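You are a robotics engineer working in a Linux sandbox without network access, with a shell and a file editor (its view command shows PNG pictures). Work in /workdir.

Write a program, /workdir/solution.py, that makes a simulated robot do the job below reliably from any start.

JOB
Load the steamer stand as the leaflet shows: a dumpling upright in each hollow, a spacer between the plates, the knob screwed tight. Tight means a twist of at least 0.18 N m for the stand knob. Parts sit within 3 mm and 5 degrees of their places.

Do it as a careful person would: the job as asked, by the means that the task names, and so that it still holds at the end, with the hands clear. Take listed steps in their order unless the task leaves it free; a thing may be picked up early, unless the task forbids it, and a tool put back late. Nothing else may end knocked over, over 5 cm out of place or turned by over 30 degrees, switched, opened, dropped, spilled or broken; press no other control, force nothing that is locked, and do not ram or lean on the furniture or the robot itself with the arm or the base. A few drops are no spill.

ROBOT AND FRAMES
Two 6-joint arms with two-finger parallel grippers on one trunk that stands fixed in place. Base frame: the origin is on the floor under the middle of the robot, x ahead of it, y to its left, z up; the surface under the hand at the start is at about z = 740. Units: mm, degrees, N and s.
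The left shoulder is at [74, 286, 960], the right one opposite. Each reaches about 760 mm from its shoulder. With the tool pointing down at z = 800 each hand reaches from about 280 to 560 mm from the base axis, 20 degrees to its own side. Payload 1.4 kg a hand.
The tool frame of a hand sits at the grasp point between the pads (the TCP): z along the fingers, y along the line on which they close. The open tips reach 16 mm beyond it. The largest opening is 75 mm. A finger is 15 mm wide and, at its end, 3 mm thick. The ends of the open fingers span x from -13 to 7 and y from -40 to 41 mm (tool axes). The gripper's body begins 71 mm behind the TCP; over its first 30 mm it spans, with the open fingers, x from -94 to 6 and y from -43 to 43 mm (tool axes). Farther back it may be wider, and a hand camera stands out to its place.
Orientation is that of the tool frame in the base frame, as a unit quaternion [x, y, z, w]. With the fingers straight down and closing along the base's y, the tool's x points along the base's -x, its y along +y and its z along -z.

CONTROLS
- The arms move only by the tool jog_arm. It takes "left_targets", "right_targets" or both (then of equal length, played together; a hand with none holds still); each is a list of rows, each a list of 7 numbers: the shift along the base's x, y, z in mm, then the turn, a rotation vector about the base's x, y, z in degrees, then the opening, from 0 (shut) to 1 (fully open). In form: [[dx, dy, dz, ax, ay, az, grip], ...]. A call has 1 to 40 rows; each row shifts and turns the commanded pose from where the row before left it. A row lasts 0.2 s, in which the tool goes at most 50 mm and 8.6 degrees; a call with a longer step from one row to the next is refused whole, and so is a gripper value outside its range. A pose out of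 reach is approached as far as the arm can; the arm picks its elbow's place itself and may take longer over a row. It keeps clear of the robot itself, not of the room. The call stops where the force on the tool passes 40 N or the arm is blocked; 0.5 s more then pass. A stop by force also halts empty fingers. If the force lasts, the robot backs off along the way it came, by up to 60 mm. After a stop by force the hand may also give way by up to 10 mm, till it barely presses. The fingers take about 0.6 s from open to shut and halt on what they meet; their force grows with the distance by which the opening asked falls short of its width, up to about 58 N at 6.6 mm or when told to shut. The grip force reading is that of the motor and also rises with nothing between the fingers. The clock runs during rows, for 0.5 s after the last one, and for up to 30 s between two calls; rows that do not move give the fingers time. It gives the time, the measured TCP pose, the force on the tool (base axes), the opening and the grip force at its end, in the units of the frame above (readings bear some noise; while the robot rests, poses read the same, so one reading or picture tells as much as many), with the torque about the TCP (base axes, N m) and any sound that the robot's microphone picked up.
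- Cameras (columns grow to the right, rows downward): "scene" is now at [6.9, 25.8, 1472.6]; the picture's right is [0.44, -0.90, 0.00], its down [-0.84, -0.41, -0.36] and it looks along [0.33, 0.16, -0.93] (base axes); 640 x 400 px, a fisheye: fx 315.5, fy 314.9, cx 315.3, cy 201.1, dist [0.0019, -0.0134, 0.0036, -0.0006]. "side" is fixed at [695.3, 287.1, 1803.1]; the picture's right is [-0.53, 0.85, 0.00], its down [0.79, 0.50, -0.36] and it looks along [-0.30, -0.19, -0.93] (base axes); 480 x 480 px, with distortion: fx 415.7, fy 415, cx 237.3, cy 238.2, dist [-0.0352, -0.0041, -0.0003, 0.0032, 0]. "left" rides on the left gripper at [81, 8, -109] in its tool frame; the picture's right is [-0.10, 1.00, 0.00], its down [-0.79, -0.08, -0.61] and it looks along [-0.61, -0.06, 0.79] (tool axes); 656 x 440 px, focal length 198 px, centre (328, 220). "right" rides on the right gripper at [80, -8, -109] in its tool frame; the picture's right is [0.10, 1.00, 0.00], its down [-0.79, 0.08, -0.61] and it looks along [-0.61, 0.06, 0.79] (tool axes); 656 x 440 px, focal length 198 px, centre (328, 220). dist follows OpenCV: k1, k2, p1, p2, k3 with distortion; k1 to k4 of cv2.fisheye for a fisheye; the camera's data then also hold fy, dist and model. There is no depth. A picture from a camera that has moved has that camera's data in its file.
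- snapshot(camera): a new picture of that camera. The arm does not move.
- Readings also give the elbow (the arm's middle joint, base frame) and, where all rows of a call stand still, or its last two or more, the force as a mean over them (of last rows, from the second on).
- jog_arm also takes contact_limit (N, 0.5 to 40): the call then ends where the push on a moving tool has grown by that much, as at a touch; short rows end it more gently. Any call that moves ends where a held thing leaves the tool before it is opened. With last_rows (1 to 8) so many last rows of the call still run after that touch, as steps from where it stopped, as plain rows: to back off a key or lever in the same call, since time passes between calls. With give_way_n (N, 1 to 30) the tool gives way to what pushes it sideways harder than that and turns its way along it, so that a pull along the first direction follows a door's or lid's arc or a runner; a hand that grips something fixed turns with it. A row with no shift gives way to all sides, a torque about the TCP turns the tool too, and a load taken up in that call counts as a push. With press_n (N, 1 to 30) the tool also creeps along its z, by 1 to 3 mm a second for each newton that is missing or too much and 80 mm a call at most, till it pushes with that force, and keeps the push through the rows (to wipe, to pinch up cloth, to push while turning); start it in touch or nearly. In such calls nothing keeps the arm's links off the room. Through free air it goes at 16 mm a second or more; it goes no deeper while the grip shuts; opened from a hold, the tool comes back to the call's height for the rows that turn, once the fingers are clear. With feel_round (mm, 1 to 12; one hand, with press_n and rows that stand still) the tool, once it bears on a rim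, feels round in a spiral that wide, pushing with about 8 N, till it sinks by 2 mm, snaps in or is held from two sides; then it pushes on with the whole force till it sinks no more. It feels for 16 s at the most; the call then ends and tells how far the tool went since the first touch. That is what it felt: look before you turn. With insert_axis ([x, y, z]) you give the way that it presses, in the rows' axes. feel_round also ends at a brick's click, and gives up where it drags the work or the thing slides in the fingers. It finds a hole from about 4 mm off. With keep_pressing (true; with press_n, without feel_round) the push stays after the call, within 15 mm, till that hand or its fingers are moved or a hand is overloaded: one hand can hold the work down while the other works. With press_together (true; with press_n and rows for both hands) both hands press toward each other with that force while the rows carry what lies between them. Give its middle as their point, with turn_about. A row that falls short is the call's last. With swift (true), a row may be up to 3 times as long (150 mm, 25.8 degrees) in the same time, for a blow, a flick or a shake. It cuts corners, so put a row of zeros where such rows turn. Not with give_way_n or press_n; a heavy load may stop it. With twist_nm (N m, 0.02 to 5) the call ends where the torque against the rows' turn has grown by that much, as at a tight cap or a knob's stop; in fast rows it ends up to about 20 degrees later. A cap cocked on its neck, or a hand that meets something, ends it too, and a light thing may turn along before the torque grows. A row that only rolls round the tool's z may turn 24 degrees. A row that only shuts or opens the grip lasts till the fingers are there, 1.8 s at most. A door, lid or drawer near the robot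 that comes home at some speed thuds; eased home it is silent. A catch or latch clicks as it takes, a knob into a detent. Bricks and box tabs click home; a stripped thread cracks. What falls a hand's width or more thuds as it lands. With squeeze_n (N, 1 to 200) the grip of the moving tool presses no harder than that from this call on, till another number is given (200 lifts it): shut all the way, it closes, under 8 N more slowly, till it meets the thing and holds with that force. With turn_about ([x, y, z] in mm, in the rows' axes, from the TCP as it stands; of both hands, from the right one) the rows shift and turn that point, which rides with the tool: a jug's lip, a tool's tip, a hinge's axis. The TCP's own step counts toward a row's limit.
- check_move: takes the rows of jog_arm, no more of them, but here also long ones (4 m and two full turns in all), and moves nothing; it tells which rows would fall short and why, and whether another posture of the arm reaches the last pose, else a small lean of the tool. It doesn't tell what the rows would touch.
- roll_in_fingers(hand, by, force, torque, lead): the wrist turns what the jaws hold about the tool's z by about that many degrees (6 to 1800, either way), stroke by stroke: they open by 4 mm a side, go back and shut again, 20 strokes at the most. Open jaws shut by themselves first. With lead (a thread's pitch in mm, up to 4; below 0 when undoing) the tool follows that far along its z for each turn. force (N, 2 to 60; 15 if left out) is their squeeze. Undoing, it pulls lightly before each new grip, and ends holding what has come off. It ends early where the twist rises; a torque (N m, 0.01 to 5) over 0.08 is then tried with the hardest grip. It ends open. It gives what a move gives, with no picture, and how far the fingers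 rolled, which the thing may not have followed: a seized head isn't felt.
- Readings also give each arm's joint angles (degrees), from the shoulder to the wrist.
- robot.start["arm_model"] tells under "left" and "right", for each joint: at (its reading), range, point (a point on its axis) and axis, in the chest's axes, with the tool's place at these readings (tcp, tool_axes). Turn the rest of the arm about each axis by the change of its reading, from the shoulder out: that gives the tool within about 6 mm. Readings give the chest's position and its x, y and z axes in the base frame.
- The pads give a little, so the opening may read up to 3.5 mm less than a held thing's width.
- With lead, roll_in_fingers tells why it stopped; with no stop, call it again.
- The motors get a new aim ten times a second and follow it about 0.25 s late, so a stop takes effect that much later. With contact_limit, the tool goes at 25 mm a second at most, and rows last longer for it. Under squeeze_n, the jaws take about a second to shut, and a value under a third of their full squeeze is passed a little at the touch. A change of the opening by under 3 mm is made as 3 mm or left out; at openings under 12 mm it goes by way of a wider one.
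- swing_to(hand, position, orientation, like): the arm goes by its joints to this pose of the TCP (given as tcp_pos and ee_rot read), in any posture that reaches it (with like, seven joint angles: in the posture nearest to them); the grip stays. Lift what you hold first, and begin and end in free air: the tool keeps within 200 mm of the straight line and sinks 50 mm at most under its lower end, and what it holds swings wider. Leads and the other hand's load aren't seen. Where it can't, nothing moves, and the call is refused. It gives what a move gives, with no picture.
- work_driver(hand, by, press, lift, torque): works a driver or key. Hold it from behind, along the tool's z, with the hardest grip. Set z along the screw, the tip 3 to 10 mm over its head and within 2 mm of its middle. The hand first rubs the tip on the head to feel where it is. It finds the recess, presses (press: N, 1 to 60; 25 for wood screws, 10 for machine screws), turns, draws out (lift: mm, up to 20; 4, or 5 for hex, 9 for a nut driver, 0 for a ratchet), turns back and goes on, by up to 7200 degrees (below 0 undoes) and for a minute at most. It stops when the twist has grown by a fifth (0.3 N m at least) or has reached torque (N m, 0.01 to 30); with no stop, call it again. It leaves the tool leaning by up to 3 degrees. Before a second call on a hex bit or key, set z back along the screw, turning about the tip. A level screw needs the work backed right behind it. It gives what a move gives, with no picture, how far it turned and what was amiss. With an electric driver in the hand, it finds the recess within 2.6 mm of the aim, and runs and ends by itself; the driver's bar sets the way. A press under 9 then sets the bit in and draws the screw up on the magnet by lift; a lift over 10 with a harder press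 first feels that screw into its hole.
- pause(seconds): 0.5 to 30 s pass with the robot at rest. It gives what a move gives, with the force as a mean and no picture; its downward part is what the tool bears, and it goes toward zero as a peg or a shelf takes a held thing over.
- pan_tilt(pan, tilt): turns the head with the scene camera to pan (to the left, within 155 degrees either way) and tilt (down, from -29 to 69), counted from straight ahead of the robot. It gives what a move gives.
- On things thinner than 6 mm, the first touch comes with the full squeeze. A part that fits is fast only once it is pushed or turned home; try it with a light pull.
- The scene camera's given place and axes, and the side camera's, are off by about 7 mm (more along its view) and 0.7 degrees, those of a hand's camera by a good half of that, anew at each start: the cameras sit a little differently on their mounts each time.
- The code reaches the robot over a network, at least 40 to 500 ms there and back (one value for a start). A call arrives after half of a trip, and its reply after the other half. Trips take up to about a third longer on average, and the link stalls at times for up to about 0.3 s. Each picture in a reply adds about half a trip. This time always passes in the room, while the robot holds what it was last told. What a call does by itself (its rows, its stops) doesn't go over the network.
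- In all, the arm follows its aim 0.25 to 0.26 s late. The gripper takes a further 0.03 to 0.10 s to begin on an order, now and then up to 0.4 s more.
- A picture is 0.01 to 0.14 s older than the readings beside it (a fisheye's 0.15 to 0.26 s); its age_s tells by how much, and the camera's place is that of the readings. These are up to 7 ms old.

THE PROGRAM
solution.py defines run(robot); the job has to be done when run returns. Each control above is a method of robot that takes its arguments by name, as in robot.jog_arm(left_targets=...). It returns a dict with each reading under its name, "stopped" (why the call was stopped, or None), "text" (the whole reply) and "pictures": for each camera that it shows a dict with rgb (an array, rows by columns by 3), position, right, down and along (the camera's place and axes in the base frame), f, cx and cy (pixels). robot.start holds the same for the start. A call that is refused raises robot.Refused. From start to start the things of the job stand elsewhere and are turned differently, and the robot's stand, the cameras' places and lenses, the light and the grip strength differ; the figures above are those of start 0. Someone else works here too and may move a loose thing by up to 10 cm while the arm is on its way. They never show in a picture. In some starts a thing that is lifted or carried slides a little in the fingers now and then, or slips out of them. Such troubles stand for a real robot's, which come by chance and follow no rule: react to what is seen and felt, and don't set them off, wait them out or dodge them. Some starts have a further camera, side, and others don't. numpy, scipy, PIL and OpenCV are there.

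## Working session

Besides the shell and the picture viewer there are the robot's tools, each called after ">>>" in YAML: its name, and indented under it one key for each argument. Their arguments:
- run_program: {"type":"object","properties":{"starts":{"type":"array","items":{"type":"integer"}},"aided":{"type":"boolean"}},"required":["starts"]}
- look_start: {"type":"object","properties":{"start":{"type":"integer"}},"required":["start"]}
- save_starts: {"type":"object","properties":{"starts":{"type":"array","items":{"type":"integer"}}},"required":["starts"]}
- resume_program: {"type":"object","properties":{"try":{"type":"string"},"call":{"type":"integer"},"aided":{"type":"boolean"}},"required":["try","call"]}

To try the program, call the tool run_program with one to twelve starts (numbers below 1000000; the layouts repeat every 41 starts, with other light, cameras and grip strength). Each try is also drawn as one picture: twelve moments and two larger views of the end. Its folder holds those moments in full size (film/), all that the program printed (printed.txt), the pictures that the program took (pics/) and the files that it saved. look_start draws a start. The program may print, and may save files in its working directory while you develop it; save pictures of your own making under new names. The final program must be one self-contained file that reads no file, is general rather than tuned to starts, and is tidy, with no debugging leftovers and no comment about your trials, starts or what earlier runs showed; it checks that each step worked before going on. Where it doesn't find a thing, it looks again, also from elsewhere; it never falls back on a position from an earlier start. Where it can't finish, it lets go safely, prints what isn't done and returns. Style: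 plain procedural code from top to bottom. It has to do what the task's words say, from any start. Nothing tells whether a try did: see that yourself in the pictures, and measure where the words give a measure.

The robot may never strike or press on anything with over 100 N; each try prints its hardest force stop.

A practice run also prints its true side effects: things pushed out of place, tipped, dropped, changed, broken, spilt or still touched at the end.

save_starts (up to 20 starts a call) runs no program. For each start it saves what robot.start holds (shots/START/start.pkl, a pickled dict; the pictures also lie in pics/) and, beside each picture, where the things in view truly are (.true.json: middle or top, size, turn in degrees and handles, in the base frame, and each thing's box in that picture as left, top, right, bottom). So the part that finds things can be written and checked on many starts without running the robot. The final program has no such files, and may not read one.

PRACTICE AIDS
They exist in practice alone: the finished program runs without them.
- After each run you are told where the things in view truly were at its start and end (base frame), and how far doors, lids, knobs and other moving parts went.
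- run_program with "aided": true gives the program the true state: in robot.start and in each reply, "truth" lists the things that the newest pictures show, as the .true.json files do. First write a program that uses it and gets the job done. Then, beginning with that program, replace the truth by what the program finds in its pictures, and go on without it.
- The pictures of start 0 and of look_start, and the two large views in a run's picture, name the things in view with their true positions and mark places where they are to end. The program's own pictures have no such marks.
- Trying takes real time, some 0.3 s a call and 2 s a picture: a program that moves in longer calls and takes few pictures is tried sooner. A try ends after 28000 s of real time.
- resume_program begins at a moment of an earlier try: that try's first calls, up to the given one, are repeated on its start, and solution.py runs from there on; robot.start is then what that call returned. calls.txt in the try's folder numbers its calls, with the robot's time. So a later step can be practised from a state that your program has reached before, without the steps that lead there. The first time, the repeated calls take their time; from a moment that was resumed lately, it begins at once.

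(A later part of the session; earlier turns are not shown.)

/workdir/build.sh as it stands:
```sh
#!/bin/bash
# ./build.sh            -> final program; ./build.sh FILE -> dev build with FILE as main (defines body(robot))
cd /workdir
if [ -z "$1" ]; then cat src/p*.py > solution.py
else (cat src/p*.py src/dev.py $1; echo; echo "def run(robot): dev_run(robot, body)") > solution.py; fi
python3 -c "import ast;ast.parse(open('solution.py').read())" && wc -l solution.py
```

```bash
cd /workdir; grep -n "\.shut\|jaws(" src/p*.py | grep -v "^src/p2" | wc -l; grep -n "\.shut" src/p*.py; sed -i 's/^VARIANTS=.*/VARIANTS=[(38.3,3.0),(38.3,3.4),(38.3,3.8)]/' ex17.py; ./build.sh ex17.py; cat gs12.py gs13.py; sed -n 1,40p src/p5_plan.py
```

```text
12
src/p2_motion.py:211:    arm.opening, arm.shut, arm.squeeze = opening, squeeze is not None, options.get("squeeze_n", arm.squeeze)
src/p2_motion.py:212:    for rows in (5 if arm.shut else 1, 1, 1, 1):
src/p2_motion.py:218:    if arm.shut and squeeze < 7 and arm.width > 22:
src/p7_job.py:504:        if arm.shut and not arm.load:
2641 solution.py
import sys,glob,re,numpy as np
np.set_printoptions(linewidth=200,precision=1,suppress=True)
S={}
for run in sorted(glob.glob(f'/workdir/runs/{sys.argv[1]}_*')):
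    for l in open(run+'/log.txt'):
        m=re.search(r'\] G (\S+) (\w) (\S+) \[.*?\] (\d+) (.*)',l)
        if not m: continue
        G=[[(float(a),float(b),float(c),d=='!') for a,b,c,d in re.findall(r'(\d+\.\d)/(\d+\.\d)/(\d+\.\d)(!?)',x)] for x in m[5].split() if '/' in x]
        S.setdefault(m[1],[]).append((run.split('start')[-1],G,[x for x in m[5].split() if '/' in x]))
for v,L in sorted(S.items()):
    ok=[];bad=[]
    for s,G,T in L:
        base=np.percentile([g[1][2] for g in G],25) if G else 0
        for i,g in enumerate(G):
            if g[-1][0]+g[-1][1]<33.3 or g[-1][0]<27.5: bad.append((s,T[i-1] if i else '',T[i])); break
            ok.append([*g[0],*g[1],g[1][2]-base])
    A=np.array(ok)
    print(v,'grips',len(A)+len(bad),'bad',len(bad),'stops',A[:,3].sum(),A[:,7].sum(),'pre w',np.percentile(A[:,0],[1,10,50,90]),'f',np.percentile(A[:,1],[10,50,90]),'| w',np.percentile(A[:,4],[1,10,50,90,99]),'dt',np.percentile(A[:,6],[10,50,90]),'late',(A[:,8]>.25).mean().round(2))
    for b in bad: print('    ',*b)
from gs7 import *
np.set_printoptions(linewidth=200,precision=1,suppress=True)
G=list(firsts(sys.argv[1:])); prev=None
for g in G:
    same=prev is not None and prev['run']==g['run'] and np.linalg.norm(prev['P']-g['P'])<15
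    g['d']=same and (prev['d'] or prev['w']+prev['f']<33.3 or prev['w']<27.5); prev=g
G=[g for g in G if not g['d'] and g['rows']==5 and g['w']>10]
for key in sorted({(g['sq'],round(g['ask0'],1),g['opt']) for g in G}):
    H=[g for g in G if (g['sq'],round(g['ask0'],1),g['opt'])==key]
    if len(H)<100: continue
    base={r:np.percentile([g['dt'] for g in H if g['run']==r],25) for r in {g['run'] for g in H}}
    A=np.array([(g['w0'],g['dt']-base[g['run']],g['w'],g['f']) for g in H]); bad=(A[:,2]+A[:,3]<33.3)|(A[:,2]<27.5)|(A[:,3]>9)
    print(float(key[0]),float(key[1]),key[2],len(H))
    for lo in np.arange(34,52,.4):
        m=(A[:,0]>=lo-.01)&(A[:,0]<lo+.39)
        if m.sum()>12: print('   w0 %.1f n %d bad %d late %.2f'%(lo,m.sum(),(m&bad).sum(),(A[m,1]>.3).mean()),'w',np.histogram(A[m,2],np.r_[0,np.arange(28,34.1,.5),40])[0])


# ---------------------------------------------------------------- keeping clear

def hand_points(arm, width):
    """Points on the gripper's surface, about a centimetre apart, in the tool's axes."""
    points = []
    for corners in hand_blocks(arm.side, width):
        sizes = [length(corners[1, 1] - corners[1, 0]), length(corners[1, 3] - corners[1, 0]), length(corners[1, 0] - corners[0, 0])]
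        shares = np.stack(np.meshgrid(*(np.linspace(0, 1, int(size / 11) + 2) for size in sizes)), -1).reshape(-1, 3)
        u, v, w = shares[(abs(shares - 0.5) == 0.5).any(1)].T[..., None]
        lower, upper = (c[0] + u * (c[1] - c[0]) + v * (c[3] - c[0]) for c in corners)
        points.append(lower + w * (upper - lower))
    return np.vstack(points)


def arm_points(arm, q, wrist_place):
    """Points 13 mm under the surface of the forearm and the two wrist motors."""
    elbow, pitch, wrist = (point[:, None] for point in forward(arm, q + arm.errors[0])[2])
    along, across = unit(wrist - pitch), toward(90 - arm.side * q[:, :1])
    out = np.cross(along, across)
    cosine, sine = 19 * toward(np.arange(0, 360, 45.0)).T[:2, :, None]
    forearm = [pitch + share * (elbow - pitch) + cosine * across + sine * np.cross(unit(pitch - elbow), across) for share in np.arange(1, 8) / 12]
    motors = [pitch + aside * across + cosine * along + sine * out for aside in (-22, 0, 22)]
    motors += [wrist + far * out + cosine * along + sine * across for far in (52, 68, 84)]
    return np.hstack(forearm + motors) + wrist_place[:, None] - wrist


def gaps_at(points, solids, floor):
    """Distances of points from these solids and the fixtures; the table and the plates count only where floor is set."""
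    gaps = np.where(floor, np.minimum(points[..., 2] - TABLE, NEAR), NEAR)
    for distances, bottom, top in W.walls:
        off = abs(points[..., 2] - (bottom + top) / 2) - (top - bottom) / 2
        near = off < NEAR
        gaps[near] = np.minimum(gaps[near], np.maximum(plan_value(distances, points[near]), off[near]))
    for solid in with_rod(solids):
        half = RADIUS[solid.kind] + NEAR + HEIGHT[solid.kind] * length(solid.axes[:2, 2])
        near = (points[..., 2] < solid.place[2] + HEIGHT[solid.kind] + NEAR) & (floor | (solid.kind != "plate"))
        near[near] = (abs(points[near][:, :2] - solid.place[:2]) < half).all(1)
        gaps[near] = np.minimum(gaps[near], surface_distance(solid, points[near]) - 1)
```

>>> run_program:
  starts: [95,96,97,99,100,101,102,103,104,105]
  aided: true

```text
start 95: the program ran to its end; ended at 1823 s after 1370 calls; force stops 0; side effects: steam dumpling broken; steam dumpling broken; picture: runs/053_start95/film.png
truly, at the start (base frame, mm): steamer stand middle [578.0, 107.0, 824.0], turned -16.0 degrees; steamer plate middle [384.0, 249.0, 754.0], turned -90.0 degrees; rice dumpling middle [329.0, -93.0, 764.0], turned -88.0 degrees; rice dumpling middle [332.0, -161.0, 764.0], turned -51.0 degrees; rice dumpling middle [335.0, -229.0, 764.0], turned -14.0 degrees; rice dumpling middle [337.0, -297.0, 764.0], turned 23.0 degrees; brass spacer middle [610.0, -41.0, 752.0], turned -137.0 degrees; steamer plate middle [401.0, 468.0, 754.0], turned -71.0 degrees; rice dumpling middle [397.0, -91.0, 764.0], turned -51.0 degrees; rice dumpling middle [400.0, -158.0, 764.0], turned -14.0 degrees; rice dumpling middle [403.0, -226.0, 764.0], turned 23.0 degrees; rice dumpling middle [405.0, -294.0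, 764.0], turned 60.0 degrees; brass spacer middle [595.0, -144.0, 752.0], turned -116.0 degrees; steamer plate middle [568.0, 365.0, 754.0], turned -50.0 degrees; rice dumpling middle [465.0, -88.0, 764.0], turned -14.0 degrees; rice dumpling middle [468.0, -156.0, 764.0], turned 23.0 degrees
truly, at the end (base frame, mm): steamer stand middle [578.0, 107.0, 824.0], turned -16.0 degrees; steamer plate middle [384.0, 249.0, 754.0], turned -90.0 degrees; rice dumpling middle [329.0, -88.0, 764.0], turned -94.0 degrees; rice dumpling middle [332.0, -159.0, 764.0], turned -43.0 degrees; rice dumpling middle [338.0, -227.0, 764.0], turned -23.0 degrees; rice dumpling middle [335.0, -293.0, 764.0], turned 32.0 degrees; brass spacer middle [610.0, -41.0, 752.0], turned -137.0 degrees; steamer plate middle [401.0, 468.0, 754.0], turned -71.0 degrees; rice dumpling middle [396.0, -88.0, 764.0], turned -39.0 degrees; rice dumpling middle [397.0, -156.0, 764.0], turned -13.0 degrees; rice dumpling middle [407.0, -228.0, 764.0], turned 33.0 degrees; rice dumpling middle [404.0, -290.0, 764.0], turned 49.0 degrees; brass spacer middle [595.0, -144.0, 752.0], turned -116.0 degrees; steamer plate middle [568.0, 365.0, 754.0], turned -50.0 degrees; rice dumpling middle [464.0, -86.0, 764.0], turned -7.0 degrees; rice dumpling middle [467.0, -153.0, 764.0], turned 31.0 degrees
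real 1327 cpu 36

start 96: the program ran to its end; ended at 1809 s after 1401 calls; force stops 0; side effects: steam dumpling broken; steam dumpling broken; steam dumpling broken; picture: runs/053_start96/film.png
truly, at the start (base frame, mm): steamer stand middle [606.0, 183.0, 824.0], turned -116.0 degrees; steamer plate middle [446.0, 365.0, 754.0], turned -90.0 degrees; rice dumpling middle [414.0, -34.0, 764.0], turned -96.0 degrees; rice dumpling middle [407.0, -101.0, 764.0], turned -59.0 degrees; rice dumpling middle [400.0, -169.0, 764.0], turned -22.0 degrees; rice dumpling middle [392.0, -236.0, 764.0], turned 15.0 degrees; brass spacer middle [575.0, 42.0, 752.0], turned -100.0 degrees; steamer plate middle [446.0, 565.0, 754.0], turned -70.0 degrees; rice dumpling middle [482.0, -41.0, 764.0], turned -59.0 degrees; rice dumpling middle [475.0, -108.0, 764.0], turned -22.0 degrees; rice dumpling middle [467.0, -176.0, 764.0], turned 15.0 degrees; rice dumpling middle [460.0, -244.0, 764.0], turned 52.0 degrees; brass spacer middle [697.0, 22.0, 752.0], turned -54.0 degrees; steamer plate middle [620.0, 461.0, 754.0], turned -52.0 degrees; rice dumpling middle [550.0, -48.0, 764.0], turned -22.0 degrees; rice dumpling middle [542.0, -116.0, 764.0], turned 15.0 degrees
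truly, at the end (base frame, mm): steamer stand middle [606.0, 183.0, 824.0], turned -116.0 degrees; steamer plate middle [446.0, 365.0, 754.0], turned -90.0 degrees; rice dumpling middle [408.0, -33.0, 764.0], turned -86.0 degrees; rice dumpling middle [409.0, -99.0, 764.0], turned -56.0 degrees; rice dumpling middle [401.0, -165.0, 764.0], turned -16.0 degrees; rice dumpling middle [390.0, -232.0, 764.0], turned 30.0 degrees; brass spacer middle [575.0, 42.0, 752.0], turned -100.0 degrees; steamer plate middle [446.0, 565.0, 754.0], turned -70.0 degrees; rice dumpling middle [481.0, -39.0, 764.0], turned -58.0 degrees; rice dumpling middle [475.0, -107.0, 764.0], turned -18.0 degrees; rice dumpling middle [466.0, -175.0, 764.0], turned 20.0 degrees; rice dumpling middle [459.0, -239.0, 764.0], turned 50.0 degrees; brass spacer middle [697.0, 22.0, 752.0], turned -54.0 degrees; steamer plate middle [620.0, 461.0, 754.0], turned -52.0 degrees; rice dumpling middle [549.0, -48.0, 764.0], turned -26.0 degrees; rice dumpling middle [546.0, -115.0, 764.0], turned 20.0 degrees
real 1225 cpu 37

start 97: the program ran to its end; ended at 2026 s after 1452 calls; force stops 0; side effects: none; picture: runs/053_start97/film.png
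truly, at the start (base frame, mm): steamer stand middle [522.0, 154.0, 824.0], turned -97.0 degrees; steamer plate middle [414.0, 344.0, 754.0], turned -90.0 degrees; rice dumpling middle [335.0, 6.0, 764.0], turned -86.0 degrees; rice dumpling middle [340.0, -62.0, 764.0], turned -49.0 degrees; rice dumpling middle [345.0, -129.0, 764.0], turned -12.0 degrees; rice dumpling middle [350.0, -197.0, 764.0], turned 25.0 degrees; brass spacer middle [667.0, 9.0, 752.0], turned 166.0 degrees; steamer plate middle [429.0, 603.0, 754.0], turned -69.0 degrees; rice dumpling middle [402.0, 11.0, 764.0], turned -49.0 degrees; rice dumpling middle [407.0, -56.0, 764.0], turned -12.0 degrees; rice dumpling middle [413.0, -124.0, 764.0], turned 25.0 degrees; rice dumpling middle [418.0, -192.0, 764.0], turned 62.0 degrees; brass spacer middle [561.0, 11.0, 752.0], turned -69.0 degrees; steamer plate middle [598.0, 493.0, 754.0], turned -49.0 degrees; rice dumpling middle [470.0, 16.0, 764.0], turned -12.0 degrees; rice dumpling middle [475.0, -51.0, 764.0], turned 25.0 degrees
truly, at the end (base frame, mm): steamer stand middle [522.0, 154.0, 824.0], turned -97.0 degrees; steamer plate middle [414.0, 344.0, 754.0], turned -90.0 degrees; rice dumpling middle [335.0, 7.0, 764.0], turned -76.0 degrees; rice dumpling middle [342.0, -59.0, 764.0], turned -41.0 degrees; rice dumpling middle [346.0, -124.0, 764.0], turned -6.0 degrees; rice dumpling middle [354.0, -191.0, 764.0], turned 30.0 degrees; brass spacer middle [667.0, 9.0, 752.0], turned 166.0 degrees; steamer plate middle [429.0, 603.0, 754.0], turned -69.0 degrees; rice dumpling middle [405.0, 9.0, 764.0], turned -51.0 degrees; rice dumpling middle [408.0, -54.0, 764.0], turned -11.0 degrees; rice dumpling middle [416.0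, -123.0, 764.0], turned 30.0 degrees; rice dumpling middle [416.0, -188.0, 764.0], turned 60.0 degrees; brass spacer middle [561.0, 11.0, 752.0], turned -69.0 degrees; steamer plate middle [598.0, 493.0, 754.0], turned -49.0 degrees; rice dumpling middle [471.0, 14.0, 764.0], turned -13.0 degrees; rice dumpling middle [476.0, -50.0, 764.0], turned 24.0 degrees
real 1390 cpu 41

start 99: the program ran to its end; ended at 1842 s after 1406 calls; force stops 0; side effects: steam dumpling broken; picture: runs/053_start99/film.png
truly, at the start (base frame, mm): steamer stand middle [475.0, 164.0, 824.0], turned -132.0 degrees; steamer plate middle [291.0, 359.0, 754.0], turned -90.0 degrees; rice dumpling middle [265.0, -10.0, 764.0], turned -96.0 degrees; rice dumpling middle [258.0, -78.0, 764.0], turned -59.0 degrees; rice dumpling middle [250.0, -146.0, 764.0], turned -22.0 degrees; rice dumpling middle [243.0, -213.0, 764.0], turned 15.0 degrees; brass spacer middle [507.0, 36.0, 752.0], turned -76.0 degrees; steamer plate middle [304.0, 577.0, 754.0], turned -75.0 degrees; rice dumpling middle [332.0, -18.0, 764.0], turned -59.0 degrees; rice dumpling middle [325.0, -85.0, 764.0], turned -22.0 degrees; rice dumpling middle [318.0, -153.0, 764.0], turned 15.0 degrees; rice dumpling middle [311.0, -220.0, 764.0], turned 52.0 degrees; brass spacer middle [614.0, -37.0, 752.0], turned -88.0 degrees; steamer plate middle [497.0, 412.0, 754.0], turned -43.0 degrees; rice dumpling middle [400.0, -25.0, 764.0], turned -22.0 degrees; rice dumpling middle [393.0, -92.0, 764.0], turned 15.0 degrees
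truly, at the end (base frame, mm): steamer stand middle [475.0, 164.0, 824.0], turned -132.0 degrees; steamer plate middle [291.0, 359.0, 754.0], turned -90.0 degrees; rice dumpling middle [261.0, -4.0, 764.0], turned -84.0 degrees; rice dumpling middle [256.0, -77.0, 764.0], turned -68.0 degrees; rice dumpling middle [253.0, -143.0, 764.0], turned -24.0 degrees; rice dumpling middle [244.0, -210.0, 764.0], turned 14.0 degrees; brass spacer middle [507.0, 36.0, 752.0], turned -76.0 degrees; steamer plate middle [304.0, 577.0, 754.0], turned -75.0 degrees; rice dumpling middle [326.0, -21.0, 764.0], turned -47.0 degrees; rice dumpling middle [322.0, -82.0, 764.0], turned -32.0 degrees; rice dumpling middle [320.0, -147.0, 764.0], turned 30.0 degrees; rice dumpling middle [311.0, -216.0, 764.0], turned 50.0 degrees; brass spacer middle [614.0, -37.0, 752.0], turned -88.0 degrees; steamer plate middle [497.0, 412.0, 754.0], turned -43.0 degrees; rice dumpling middle [394.0, -21.0, 764.0], turned -31.0 degrees; rice dumpling middle [395.0, -90.0, 764.0], turned 1.0 degrees
real 1316 cpu 38

start 100: the program ran to its end; ended at 1742 s after 1242 calls; force stops 0; side effects: steam dumpling broken; steam dumpling broken; steam dumpling broken; picture: runs/053_start100/film.png
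truly, at the start (base frame, mm): steamer stand middle [497.0, 171.0, 824.0], turned 48.0 degrees; steamer plate middle [399.0, 363.0, 754.0], turned -89.0 degrees; rice dumpling middle [352.0, 11.0, 764.0], turned -90.0 degrees; rice dumpling middle [351.0, -57.0, 764.0], turned -53.0 degrees; rice dumpling middle [351.0, -125.0, 764.0], turned -16.0 degrees; rice dumpling middle [351.0, -193.0, 764.0], turned 21.0 degrees; brass spacer middle [616.0, 102.0, 752.0], turned -100.0 degrees; steamer plate middle [419.0, 591.0, 754.0], turned -83.0 degrees; rice dumpling middle [420.0, 11.0, 764.0], turned -53.0 degrees; rice dumpling middle [419.0, -57.0, 764.0], turned -16.0 degrees; rice dumpling middle [419.0, -125.0, 764.0], turned 21.0 degrees; rice dumpling middle [419.0, -193.0, 764.0], turned 58.0 degrees; brass spacer middle [646.0, 48.0, 752.0], turned -121.0 degrees; steamer plate middle [568.0, 465.0, 754.0], turned -50.0 degrees; rice dumpling middle [488.0, 11.0, 764.0], turned -16.0 degrees; rice dumpling middle [487.0, -57.0, 764.0], turned 21.0 degrees
truly, at the end (base frame, mm): steamer stand middle [497.0, 171.0, 824.0], turned 48.0 degrees; steamer plate middle [399.0, 363.0, 754.0], turned -89.0 degrees; rice dumpling middle [352.0, 11.0, 764.0], turned -88.0 degrees; rice dumpling middle [354.0, -53.0, 764.0], turned -42.0 degrees; rice dumpling middle [349.0, -123.0, 764.0], turned -6.0 degrees; rice dumpling middle [353.0, -192.0, 764.0], turned 20.0 degrees; brass spacer middle [616.0, 102.0, 752.0], turned -100.0 degrees; steamer plate middle [419.0, 591.0, 754.0], turned -83.0 degrees; rice dumpling middle [420.0, 14.0, 764.0], turned -56.0 degrees; rice dumpling middle [419.0, -52.0, 764.0], turned -6.0 degrees; rice dumpling middle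 [417.0, -124.0, 764.0], turned 30.0 degrees; rice dumpling middle [415.0, -188.0, 764.0], turned 70.0 degrees; brass spacer middle [646.0, 48.0, 752.0], turned -121.0 degrees; steamer plate middle [568.0, 465.0, 754.0], turned -50.0 degrees; rice dumpling middle [492.0, 11.0, 764.0], turned -23.0 degrees; rice dumpling middle [488.0, -53.0, 764.0], turned 16.0 degrees
real 1285 cpu 42

start 101: the program ran to its end; ended at 1909 s after 1424 calls; force stops 0; side effects: steam dumpling broken; picture: runs/053_start101/film.png
truly, at the start (base frame, mm): steamer stand middle [502.0, 147.0, 824.0], turned -83.0 degrees; steamer plate middle [396.0, 315.0, 754.0], turned -90.0 degrees; rice dumpling middle [345.0, 10.0, 764.0], turned -90.0 degrees; rice dumpling middle [345.0, -58.0, 764.0], turned -53.0 degrees; rice dumpling middle [345.0, -126.0, 764.0], turned -16.0 degrees; rice dumpling middle [344.0, -194.0, 764.0], turned 21.0 degrees; brass spacer middle [619.0, 28.0, 752.0], turned -126.0 degrees; steamer plate middle [396.0, 515.0, 754.0], turned -70.0 degrees; rice dumpling middle [413.0, 9.0, 764.0], turned -53.0 degrees; rice dumpling middle [413.0, -59.0, 764.0], turned -16.0 degrees; rice dumpling middle [413.0, -127.0, 764.0], turned 21.0 degrees; rice dumpling middle [412.0, -195.0, 764.0], turned 58.0 degrees; brass spacer middle [565.0, -110.0, 752.0], turned 96.0 degrees; steamer plate middle [609.0, 412.0, 754.0], turned -55.0 degrees; rice dumpling middle [481.0, 9.0, 764.0], turned -16.0 degrees; rice dumpling middle [481.0, -59.0, 764.0], turned 21.0 degrees
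truly, at the end (base frame, mm): steamer stand middle [575.0, 202.0, 824.0], turned -82.0 degrees; steamer plate middle [396.0, 315.0, 754.0], turned -90.0 degrees; rice dumpling middle [347.0, 7.0, 764.0], turned -86.0 degrees; rice dumpling middle [344.0, -52.0, 764.0], turned -52.0 degrees; rice dumpling middle [349.0, -125.0, 764.0], turned -16.0 degrees; rice dumpling middle [346.0, -191.0, 764.0], turned 30.0 degrees; brass spacer middle [619.0, 28.0, 752.0], turned -126.0 degrees; steamer plate middle [396.0, 515.0, 754.0], turned -70.0 degrees; rice dumpling middle [415.0, 8.0, 764.0], turned -43.0 degrees; rice dumpling middle [414.0, -54.0, 764.0], turned -6.0 degrees; rice dumpling middle [408.0, -126.0, 764.0], turned 29.0 degrees; rice dumpling middle [408.0, -193.0, 764.0], turned 70.0 degrees; brass spacer middle [565.0, -110.0, 752.0], turned 96.0 degrees; steamer plate middle [609.0, 412.0, 754.0], turned -55.0 degrees; rice dumpling middle [481.0, 10.0, 764.0], turned -29.0 degrees; rice dumpling middle [480.0, -60.0, 764.0], turned 10.0 degrees
real 1273 cpu 42

start 102: the program ran to its end; ended at 1854 s after 1376 calls; force stops 0; side effects: steam dumpling broken; picture: runs/053_start102/film.png
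truly, at the start (base frame, mm): steamer stand middle [420.0, 32.0, 824.0], turned -87.0 degrees; steamer plate middle [337.0, 239.0, 754.0], turned -93.0 degrees; rice dumpling middle [309.0, -128.0, 764.0], turned -92.0 degrees; rice dumpling middle [307.0, -196.0, 764.0], turned -55.0 degrees; rice dumpling middle [304.0, -264.0, 764.0], turned -18.0 degrees; rice dumpling middle [301.0, -332.0, 764.0], turned 19.0 degrees; brass spacer middle [525.0, 0.0, 752.0], turned 82.0 degrees; steamer plate middle [407.0, 525.0, 754.0], turned -32.0 degrees; rice dumpling middle [377.0, -131.0, 764.0], turned -55.0 degrees; rice dumpling middle [374.0, -199.0, 764.0], turned -18.0 degrees; rice dumpling middle [371.0, -267.0, 764.0], turned 19.0 degrees; rice dumpling middle [369.0, -335.0, 764.0], turned 56.0 degrees; brass spacer middle [581.0, -48.0, 752.0], turned -56.0 degrees; steamer plate middle [518.0, 365.0, 754.0], turned -50.0 degrees; rice dumpling middle [445.0, -134.0, 764.0], turned -18.0 degrees; rice dumpling middle [442.0, -202.0, 764.0], turned 19.0 degrees
truly, at the end (base frame, mm): steamer stand middle [420.0, 32.0, 824.0], turned -87.0 degrees; steamer plate middle [337.0, 239.0, 754.0], turned -93.0 degrees; rice dumpling middle [312.0, -123.0, 764.0], turned -79.0 degrees; rice dumpling middle [306.0, -191.0, 764.0], turned -52.0 degrees; rice dumpling middle [305.0, -258.0, 764.0], turned -26.0 degrees; rice dumpling middle [299.0, -336.0, 764.0], turned 12.0 degrees; brass spacer middle [525.0, 0.0, 752.0], turned 82.0 degrees; steamer plate middle [407.0, 525.0, 754.0], turned -32.0 degrees; rice dumpling middle [377.0, -130.0, 764.0], turned -56.0 degrees; rice dumpling middle [379.0, -197.0, 764.0], turned -16.0 degrees; rice dumpling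 middle [372.0, -265.0, 764.0], turned 10.0 degrees; rice dumpling middle [378.0, -336.0, 764.0], turned 55.0 degrees; brass spacer middle [581.0, -48.0, 752.0], turned -56.0 degrees; steamer plate middle [518.0, 365.0, 754.0], turned -50.0 degrees; rice dumpling middle [441.0, -133.0, 764.0], turned -22.0 degrees; rice dumpling middle [442.0, -196.0, 764.0], turned 10.0 degrees
real 1300 cpu 37

start 103: the program ran to its end; ended at 1663 s after 1222 calls; force stops 0; side effects: steam dumpling broken; steam dumpling broken; picture: runs/053_start103/film.png
truly, at the start (base frame, mm): steamer stand middle [431.0, 165.0, 824.0], turned -85.0 degrees; steamer plate middle [341.0, 363.0, 754.0], turned -90.0 degrees; rice dumpling middle [307.0, 21.0, 764.0], turned -94.0 degrees; rice dumpling middle [302.0, -46.0, 764.0], turned -57.0 degrees; rice dumpling middle [297.0, -114.0, 764.0], turned -20.0 degrees; rice dumpling middle [292.0, -182.0, 764.0], turned 17.0 degrees; brass spacer middle [673.0, 114.0, 752.0], turned -91.0 degrees; steamer plate middle [358.0, 596.0, 754.0], turned -63.0 degrees; rice dumpling middle [375.0, 17.0, 764.0], turned -57.0 degrees; rice dumpling middle [370.0, -51.0, 764.0], turned -20.0 degrees; rice dumpling middle [365.0, -119.0, 764.0], turned 17.0 degrees; rice dumpling middle [360.0, -187.0, 764.0], turned 54.0 degrees; brass spacer middle [524.0, 41.0, 752.0], turned -60.0 degrees; steamer plate middle [563.0, 504.0, 754.0], turned -53.0 degrees; rice dumpling middle [442.0, 12.0, 764.0], turned -20.0 degrees; rice dumpling middle [437.0, -56.0, 764.0], turned 17.0 degrees
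truly, at the end (base frame, mm): steamer stand middle [431.0, 165.0, 824.0], turned -85.0 degrees; steamer plate middle [341.0, 363.0, 754.0], turned -90.0 degrees; rice dumpling middle [307.0, 23.0, 764.0], turned -85.0 degrees; rice dumpling middle [306.0, -42.0, 764.0], turned -52.0 degrees; rice dumpling middle [300.0, -110.0, 764.0], turned -14.0 degrees; rice dumpling middle [292.0, -177.0, 764.0], turned 30.0 degrees; brass spacer middle [673.0, 114.0, 752.0], turned -91.0 degrees; steamer plate middle [358.0, 596.0, 754.0], turned -63.0 degrees; rice dumpling middle [372.0, 14.0, 764.0], turned -44.0 degrees; rice dumpling middle [369.0, -48.0, 764.0], turned -31.0 degrees; rice dumpling middle [363.0, -118.0, 764.0], turned 25.0 degrees; rice dumpling middle [357.0, -181.0, 764.0], turned 59.0 degrees; brass spacer middle [524.0, 41.0, 752.0], turned -60.0 degrees; steamer plate middle [563.0, 504.0, 754.0], turned -53.0 degrees; rice dumpling middle [413.0, 2.0, 764.0], turned -20.0 degrees; rice dumpling middle [436.0, -54.0, 764.0], turned 10.0 degrees
real 1145 cpu 43

start 104: the program ran to its end; ended at 2549 s after 1438 calls; force stops 0; side effects: steam dumpling broken; picture: runs/053_start104/film.png
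truly, at the start (base frame, mm): steamer stand middle [434.0, 151.0, 824.0], turned -24.0 degrees; steamer plate middle [360.0, 350.0, 754.0], turned -84.0 degrees; rice dumpling middle [309.0, 3.0, 764.0], turned -88.0 degrees; rice dumpling middle [311.0, -65.0, 764.0], turned -51.0 degrees; rice dumpling middle [313.0, -133.0, 764.0], turned -14.0 degrees; rice dumpling middle [315.0, -201.0, 764.0], turned 23.0 degrees; brass spacer middle [633.0, 116.0, 752.0], turned -76.0 degrees; steamer plate middle [350.0, 610.0, 754.0], turned -67.0 degrees; rice dumpling middle [377.0, 5.0, 764.0], turned -51.0 degrees; rice dumpling middle [379.0, -63.0, 764.0], turned -14.0 degrees; rice dumpling middle [381.0, -131.0, 764.0], turned 23.0 degrees; rice dumpling middle [383.0, -199.0, 764.0], turned 60.0 degrees; brass spacer middle [539.0, 7.0, 752.0], turned -150.0 degrees; steamer plate middle [518.0, 465.0, 754.0], turned -50.0 degrees; rice dumpling middle [445.0, 7.0, 764.0], turned -14.0 degrees; rice dumpling middle [447.0, -61.0, 764.0], turned 23.0 degrees
truly, at the end (base frame, mm): steamer stand middle [434.0, 151.0, 824.0], turned -24.0 degrees; steamer plate middle [360.0, 350.0, 754.0], turned -84.0 degrees; rice dumpling middle [313.0, -1.0, 764.0], turned -86.0 degrees; rice dumpling middle [313.0, -61.0, 764.0], turned -42.0 degrees; rice dumpling middle [316.0, -130.0, 764.0], turned -6.0 degrees; rice dumpling middle [314.0, -198.0, 764.0], turned 15.0 degrees; brass spacer middle [633.0, 116.0, 752.0], turned -76.0 degrees; steamer plate middle [350.0, 610.0, 754.0], turned -67.0 degrees; rice dumpling middle [376.0, 7.0, 764.0], turned -60.0 degrees; rice dumpling middle [378.0, -58.0, 764.0], turned -28.0 degrees; rice dumpling middle [381.0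, -133.0, 764.0], turned 31.0 degrees; rice dumpling middle [380.0, -195.0, 764.0], turned 70.0 degrees; brass spacer middle [539.0, 7.0, 752.0], turned -150.0 degrees; steamer plate middle [518.0, 465.0, 754.0], turned -50.0 degrees; rice dumpling middle [448.0, 3.0, 764.0], turned -4.0 degrees; rice dumpling middle [448.0, -60.0, 764.0], turned 11.0 degrees
real 1595 cpu 45

start 105: the program ran to its end; ended at 2037 s after 1387 calls; force stops 0; side effects: none; picture: runs/053_start105/film.png
truly, at the start (base frame, mm): steamer stand middle [422.0, 125.0, 824.0], turned -80.0 degrees; steamer plate middle [338.0, 298.0, 754.0], turned -89.0 degrees; rice dumpling middle [321.0, -36.0, 764.0], turned -96.0 degrees; rice dumpling middle [313.0, -103.0, 764.0], turned -59.0 degrees; rice dumpling middle [306.0, -171.0, 764.0], turned -22.0 degrees; rice dumpling middle [299.0, -239.0, 764.0], turned 15.0 degrees; brass spacer middle [642.0, -9.0, 752.0], turned -80.0 degrees; steamer plate middle [402.0, 578.0, 754.0], turned -52.0 degrees; rice dumpling middle [388.0, -43.0, 764.0], turned -59.0 degrees; rice dumpling middle [381.0, -111.0, 764.0], turned -22.0 degrees; rice dumpling middle [374.0, -178.0, 764.0], turned 15.0 degrees; rice dumpling middle [366.0, -246.0, 764.0], turned 52.0 degrees; brass spacer middle [550.0, -61.0, 752.0], turned 100.0 degrees; steamer plate middle [518.0, 415.0, 754.0], turned -50.0 degrees; rice dumpling middle [456.0, -50.0, 764.0], turned -22.0 degrees; rice dumpling middle [449.0, -118.0, 764.0], turned 15.0 degrees
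truly, at the end (base frame, mm): steamer stand middle [422.0, 125.0, 824.0], turned -80.0 degrees; steamer plate middle [338.0, 298.0, 754.0], turned -89.0 degrees; rice dumpling middle [321.0, -35.0, 764.0], turned -94.0 degrees; rice dumpling middle [318.0, -99.0, 764.0], turned -52.0 degrees; rice dumpling middle [307.0, -170.0, 764.0], turned -20.0 degrees; rice dumpling middle [300.0, -235.0, 764.0], turned 20.0 degrees; brass spacer middle [642.0, -9.0, 752.0], turned -80.0 degrees; steamer plate middle [402.0, 578.0, 754.0], turned -52.0 degrees; rice dumpling middle [384.0, -43.0, 764.0], turned -52.0 degrees; rice dumpling middle [383.0, -111.0, 764.0], turned -20.0 degrees; rice dumpling middle [372.0, -177.0, 764.0], turned 19.0 degrees; rice dumpling middle [364.0, -245.0, 764.0], turned 60.0 degrees; brass spacer middle [550.0, -61.0, 752.0], turned 100.0 degrees; steamer plate middle [518.0, 415.0, 754.0], turned -50.0 degrees; rice dumpling middle [452.0, -49.0, 764.0], turned -30.0 degrees; rice dumpling middle [450.0, -114.0, 764.0], turned 24.0 degrees
real 1375 cpu 37
```

```bash
cd /workdir; python3 gs12.py 053 2>&1 | tail -40; python3 gs13.py 053 2>&1 | tail -30
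```

```text
38.3,3 grips 905 bad 7 stops 0.0 0.0 pre w [37.7 37.8 38.2 38.8] f [0.  0.1 0.2] | w [29.4 30.1 31.3 32.  33. ] dt [1.8 1.8 2.2] late 0.08
     100 37.8/0.0/1.0>30.6/3.7/1.9>30.6/3.2/1.0 38.7/0.0/1.0>26.4/19.8/2.6>24.6/7.7/1.5
     100 38.1/0.1/0.9>31.5/2.9/1.8 38.7/0.1/1.0>25.5/11.9/2.8>25.2/6.5/1.3
     103 38.1/0.0/1.0>31.8/2.7/1.8 38.1/0.1/1.0>28.0/6.0/2.3>27.6/0.2/1.5
     104 37.8/0.0/1.5>31.6/2.5/2.1 38.8/0.1/1.5>32.5/2.1/2.6>31.9/0.4/1.9
     105 38.5/0.0/1.1>31.4/2.2/2.0>31.4/2.5/1.1 38.5/0.0/1.2>28.1/3.6/2.4
     96 38.0/0.1/0.9>33.0/2.7/1.8 38.0/0.0/0.9>27.5/17.7/2.3>27.2/6.2/1.4
     96 38.2/0.0/1.0>32.2/3.7/1.7>32.2/3.7/1.0 38.2/0.1/1.0>27.2/1.7/2.3
38.3,3.4 grips 949 bad 1 stops 0.0 0.0 pre w [37.7 38.  38.2 38.8] f [0.  0.1 0.2] | w [29.1 30.  31.3 32.  32.6] dt [1.8 1.9 2.2] late 0.06
     103 38.1/0.0/1.0>31.1/3.0/1.8>31.1/3.0/1.0 38.1/0.1/1.0>25.2/9.9/2.4>25.2/6.7/1.3
38.3,3.8 grips 821 bad 12 stops 0.0 0.0 pre w [37.7 38.  38.3 38.8] f [0.  0.1 0.2] | w [28.5 29.6 31.3 32.2 32.6] dt [1.8 1.9 2.2] late 0.07
     100 38.1/0.1/1.0>31.8/3.9/1.9>31.8/3.3/1.0 38.1/0.1/1.1>27.9/20.1/2.7>25.8/7.0/1.4
     100  38.7/0.1/1.0>27.9/3.2/2.7
     101 38.6/0.0/1.0>30.0/4.8/1.8>30.0/4.4/1.0 38.0/0.0/1.0>25.4/7.9/2.5>25.4/7.7/0.8
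     102 38.4/0.2/1.1>29.8/4.8/2.0 37.8/0.0/1.0>31.2/2.6/2.3>31.2/0.0/1.5
     104 38.1/0.1/1.4>28.8/4.6/2.4 38.8/0.0/1.4>29.8/3.2/2.4>30.1/3.0/1.4
     105 38.9/0.1/1.2>29.2/5.0/2.2>29.2/4.7/1.1 38.1/0.1/1.2>31.1/2.1/1.9
     95 38.1/0.1/1.0>32.0/2.9/1.8 38.1/0.0/1.0>32.0/3.7/2.5>31.6/0.2/1.5
     95 38.4/0.0/1.0>32.3/3.1/1.8 38.4/0.1/1.0>26.9/17.0/2.3>26.5/6.1/1.4
     96 38.5/0.0/1.0>31.2/2.6/1.8 38.2/0.0/1.0>27.0/12.2/2.6>27.5/5.7/1.3
     96 38.0/0.1/1.0>29.2/4.5/1.8 38.2/0.1/1.0>30.2/3.2/1.8>30.2/2.6/1.0
     96 38.8/0.0/1.1>29.2/4.9/2.0>29.0/5.0/0.9 38.0/0.0/0.9>30.8/2.1/2.0
     99 38.2/0.0/1.0>29.5/6.1/2.0 38.9/0.0/1.0>28.8/4.8/2.8>28.8/0.0/1.5
3.0 38.3 True 908
   w0 37.6 n 103 bad 1 late 0.04 w [ 0  1  0  0  0  3 48 13 33  1  2  1  1  0]
   w0 38.0 n 424 bad 3 late 0.05 w [  2   1   1   3  14   9  53 167 107  55   1   7   4   0]
   w0 38.4 n 255 bad 3 late 0.09 w [  2   1   2   4  23  18   3 112  43  45   2   0   0   0]
   w0 38.8 n 126 bad 1 late 0.05 w [ 1  0  0  1 11 27  0 38 34  7  7  0  0  0]
3.4 38.3 True 949
   w0 37.6 n 85 bad 0 late 0.01 w [ 0  0  0  2  1  0 31 13 34  1  1  2  0  0]
   w0 38.0 n 456 bad 1 late 0.06 w [  1   0   4   5  29   1  68 190  98  55   0   4   1   0]
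   w0 38.4 n 270 bad 0 late 0.08 w [  0   0   1   5  21  23   4 102  50  61   3   0   0   0]
   w0 38.8 n 138 bad 0 late 0.02 w [ 0  0  0  7  7 34  0 36 42  4  8  0  0  0]
3.8 38.3 True 821
   w0 37.6 n 71 bad 1 late 0.06 w [ 1  0  1  3  2  0 26 12 21  1  3  1  0  0]
   w0 38.0 n 388 bad 6 late 0.08 w [  4   3   8  11  23   8  48 162  53  62   6   0   0   0]
   w0 38.4 n 252 bad 3 late 0.08 w [ 3  2  1 13 26 14  4 83 42 63  1  0  0  0]
   w0 38.8 n 110 bad 4 late 0.12 w [ 3  1  1 14  8 16  2 23 26  6 10  0  0  0]
```

```bash
cd /workdir; cat ed.py; grep -n "HOLDS = " -A12 src/p5_plan.py
```

```text
p1,p2,p3,p4,p5,p6,p7=['/workdir/src/'+x for x in 'p1_kin.py p2_motion.py p3_calib.py p4_things.py p5_plan.py p6_skills.py p7_job.py'.split()]
def sub(f,a,b,n=1):
    s=open(f).read(); assert s.count(a)>=1,(f,a); assert n==0 or s.count(a)==n,(f,a,s.count(a)); open(f,'w').write(s.replace(a,b))
def fn(f,name,new):
    """replace a whole top-level function"""
    import re
    s=open(f).read(); m=re.search(r'^def %s\(.*?(?=\n\n\n|\Z)'%name,s,re.S|re.M); assert m,name
    open(f,'w').write(s[:m.start()]+new.strip('\n')+('\n' if m.end()==len(s) else '')+s[m.end():])
181:HOLDS = {
182-    "stand": Record(tips=140, width=8, slack=28, squeeze=30, tilts=(20, 30, 40, 48, 56, 64), reluctance=0.5),
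183-    "plate": Record(tips=15.5, width=24, slack=14, squeeze=60, tilts=(-13, -20, 0, 15, 30, 42, 50, 55), reluctance=0.4),
184-    "spacer": Record(tips=8, width=22, slack=14, squeeze=20, tilts=(0, -13, -20, 15, 30, 42, 50, 54, 57, 59), reluctance=0.4),
185-    "knob": Record(tips=14, width=30, slack=14, squeeze=40, tilts=(0, 8, 15, 30, 42, 50, 54, 57, 59, 60, 61), reluctance=0.4),
186-    "dumpling": Record(tips=7, width=38, slack=12, squeeze=3, tilts=(0, 12, -12, 24, 35, 45), reluctance=0.9)}
187-FINGERTIPS = np.array([[-8.0, 0, 16], [7, 0, 16]])
188-HEADINGS = np.arange(-180, 180, 10.0)
189-PITCHES = (50, 35, 20, 0, -20, -40)  # the tilts at which a fallen part may be taken and put down
190-HOVER = 45.0
191-
192-
193-def stretch_of(kind, tilt):
```

```bash
cd /workdir; cat src/dev.py; for s in 82 83 86 88; do echo == $s; grep -n "Trying again" runs/048_start$s/log.txt | cut -c1-160; done
```

```text
# ---- development only
import pickle as _pk, time as _tm, traceback as _tb
np.set_printoptions(precision=2, suppress=True, linewidth=170)
CALLS = []; VIEWS = []
class Proxy:
    def __init__(s, robot):
        s.r = robot; s.start = robot.start; s.Refused = robot.Refused; s.truth = []; s.n = 0; s.base = 0; s.shots = 0; s.time = 0; s.last = robot.start
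        CALLS.append(('start', {}, robot.start))
    def __getattr__(s, name):
        def call(**kw):
            s.n += 1
            try: r = getattr(s.r, name)(**kw)
            except s.Refused as e:
                CALLS.append((name, {**kw, 'why': str(e)}, 'refused')); print('   [%d] refused %s' % (s.n, e)); raise
            s.time = r.get('time', s.time); s.last = r
            if name == 'snapshot': s.truth = r.get('truth') or []
            for p in (r.get('pictures') or {}).values(): p['shot'] = s.shots; s.shots += 1
            rr = dict(r)
            if rr.get('pictures'):
                rr['pictures'] = {c: {**p, 'rgb': None} for c, p in rr['pictures'].items()}
            CALLS.append((name, kw, rr))
            extra = [l for l in r['text'].split('\n') if not l.startswith(('left_', 'right_', 'chest', 'head', 'time', 'taken', 'left joints', 'right joints'))]
            if extra: print('   [%d] %s' % (s.n, ' / '.join(extra)[:400]))
            return r
        return call
def tag(view, name):
    VIEWS.append(dict(tag=name, call=W.robot.n, camera=view.camera, place=view.place, axes=view.axes, focal=view.focal, centre=view.centre,
        lens={k: v for k, v in view.lens.items() if k != 'rgb'}, shot=view.lens['shot'],
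        tool=view_tool_pose(W.arms[view.camera], view) if view.camera in HANDS else None, width=getattr(view, 'width', None)))
    return view
LOG = []; _print = print
def say(*a):
    LOG.append(' '.join(['[%d %.0fs]' % (W.robot.n + W.robot.base, W.robot.time)] + [str(x) for x in a]))
def print(*a):
    say('PRINT', *a); _print(LOG[-1].replace('PRINT ','')[:120]) if not a[0].startswith('   [') else 0
NAMES = {'stand': 'steamer stand', 'plate': 'steamer plate', 'spacer': 'brass spacer', 'knob': 'stand knob', 'dumpling': 'rice dumpling'}
def vs_truth(thing):
    """true base minus believed base, true tilt and yaw"""
    T = [t for t in W.robot.truth if t['name'] == NAMES[thing.kind]]
    if not T: return 'T none'
    D = [np.array(t['centre']) - (20 if thing.kind == 'dumpling' else HEIGHT[thing.kind] / 2) * thing.axes[:, 2] - thing.place for t in T]
    n = np.argmin(length(np.array(D)))
    return 'T %s tilt %s' % (np.round(D[n], 1), T[n].get('tilt'))
def truth(name):
    return [np.array(t['centre']) for t in W.robot.start.get('truth', []) if t['name'] == name]
def dev_run(robot, body):
    t = _tm.time(); c = _tm.process_time()
    try: body(Proxy(robot))
    except Exception: LOG.append(_tb.format_exc()); _print(_tb.format_exc()[-500:])
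    finally:
        if type(robot).__name__ != 'Replay':
            _pk.dump(CALLS, open('calls.pkl', 'wb')); _pk.dump(VIEWS, open('views.pkl', 'wb'))
            open('log.txt', 'w').write('\n'.join(LOG) + '\n')
        _print('real %.0f cpu %.0f' % (_tm.time() - t, _tm.process_time() - c))
_look = look
def look(arm):
    import inspect
    return tag(_look(arm), inspect.stack()[1].function)
note = say
def miss_of(arm, place, axes):
    p, a = tool_pose(arm); return np.r_[p - place, turn_of(a @ axes.T)]
class _P(_pk.Pickler):
    def persistent_id(s, o): return 'R' if o is Record else None
    def reducer_override(s, o):
        if isinstance(o, Record): return (Record, (), vars(o))
        return NotImplemented
class _U(_pk.Unpickler):
    def persistent_load(s, i): return Record
def checkpoint():
    if type(W.robot.r).__name__ == 'Replay': return
    d = {k: v for k, v in vars(W).items() if k != 'robot'}; d['map_looks'] = d['map_looks'].astype(np.uint8)
    keep = {n: a.view for n, a in W.arms.items()}
    for a in W.arms.values(): a.view = a.view and Record(camera=a.name, rgb=np.zeros((440, 656, 3), np.uint8)[..., :0], lens={}, focal=a.view.focal, centre=a.view.centre)
    with open('state_%02d_%d.pkl' % (len(stack()), W.robot.n + W.robot.base), 'wb') as f: _P(f, 4).dump(d)
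    for n, a in W.arms.items(): a.view = keep[n]
    say('== stack', len(stack()))
def load_state(robot, path):
    vars(W).clear(); vars(W).update(_U(open(path, 'rb')).load()); W.robot = robot; W.map_looks = W.map_looks.astype(np.float32)
    if robot is not None: robot.base = int(path.split('_')[-1][:-4])
    W.to_leaflet=W.walls[1][0]; W.gathered=getattr(W,'gathered',len(stack())>1)
    for a in W.arms.values(): a.slips=getattr(a,'slips',0)
    if not hasattr(W,'mirages'):
        W.mirages=[]
        for t in W.things: t.sure=True; t.tilt=None
        for a in W.arms.values(): a.pinch=0; a.shut=False
    for n,a in W.arms.items():
        if not hasattr(a,'bears'):
            a.bears=0.0; W.sightings[n]=[(q,w,gravity_torques(a,q)[0],p,x) for q,w,p,x in W.sightings[n]]
_head_view = head_view
def head_view(*a): return tag(_head_view(*a), 'head')
_wake = wake
def wake(robot): _wake(robot)
_run = run
== 82
393:[535 1001s] PRINT Trying again: the knob keeps missing the rod.
== 83
183:[261 548s] PRINT Trying again: the spacer keeps missing the rod.
210:[286 590s] PRINT Trying again: the spacer keeps missing the rod.
== 86
196:[279 530s] PRINT Trying again: the left arm has come to the end of its reach.
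== 88
59:[91 209s] PRINT Trying again: the stand is not where it was.
87:[121 262s] PRINT Trying again: the stand is not where it was.
115:[155 324s] PRINT Trying again: the stand is not where it was.
172:[233 489s] PRINT Trying again: the right arm stopped short: stopped in row 8 (right hand): the held thing left the tool; the commanded pose is now the measu
437:[594 1227s] PRINT Trying again: the right arm stopped short: stopped in row 10 (right hand): the held thing left the tool; the commanded pose is now the mea
476:[679 1452s] PRINT Trying again: the right arm stopped short: stopped in row 5 (right hand): the held thing left the tool; the commanded pose is now the meas
```

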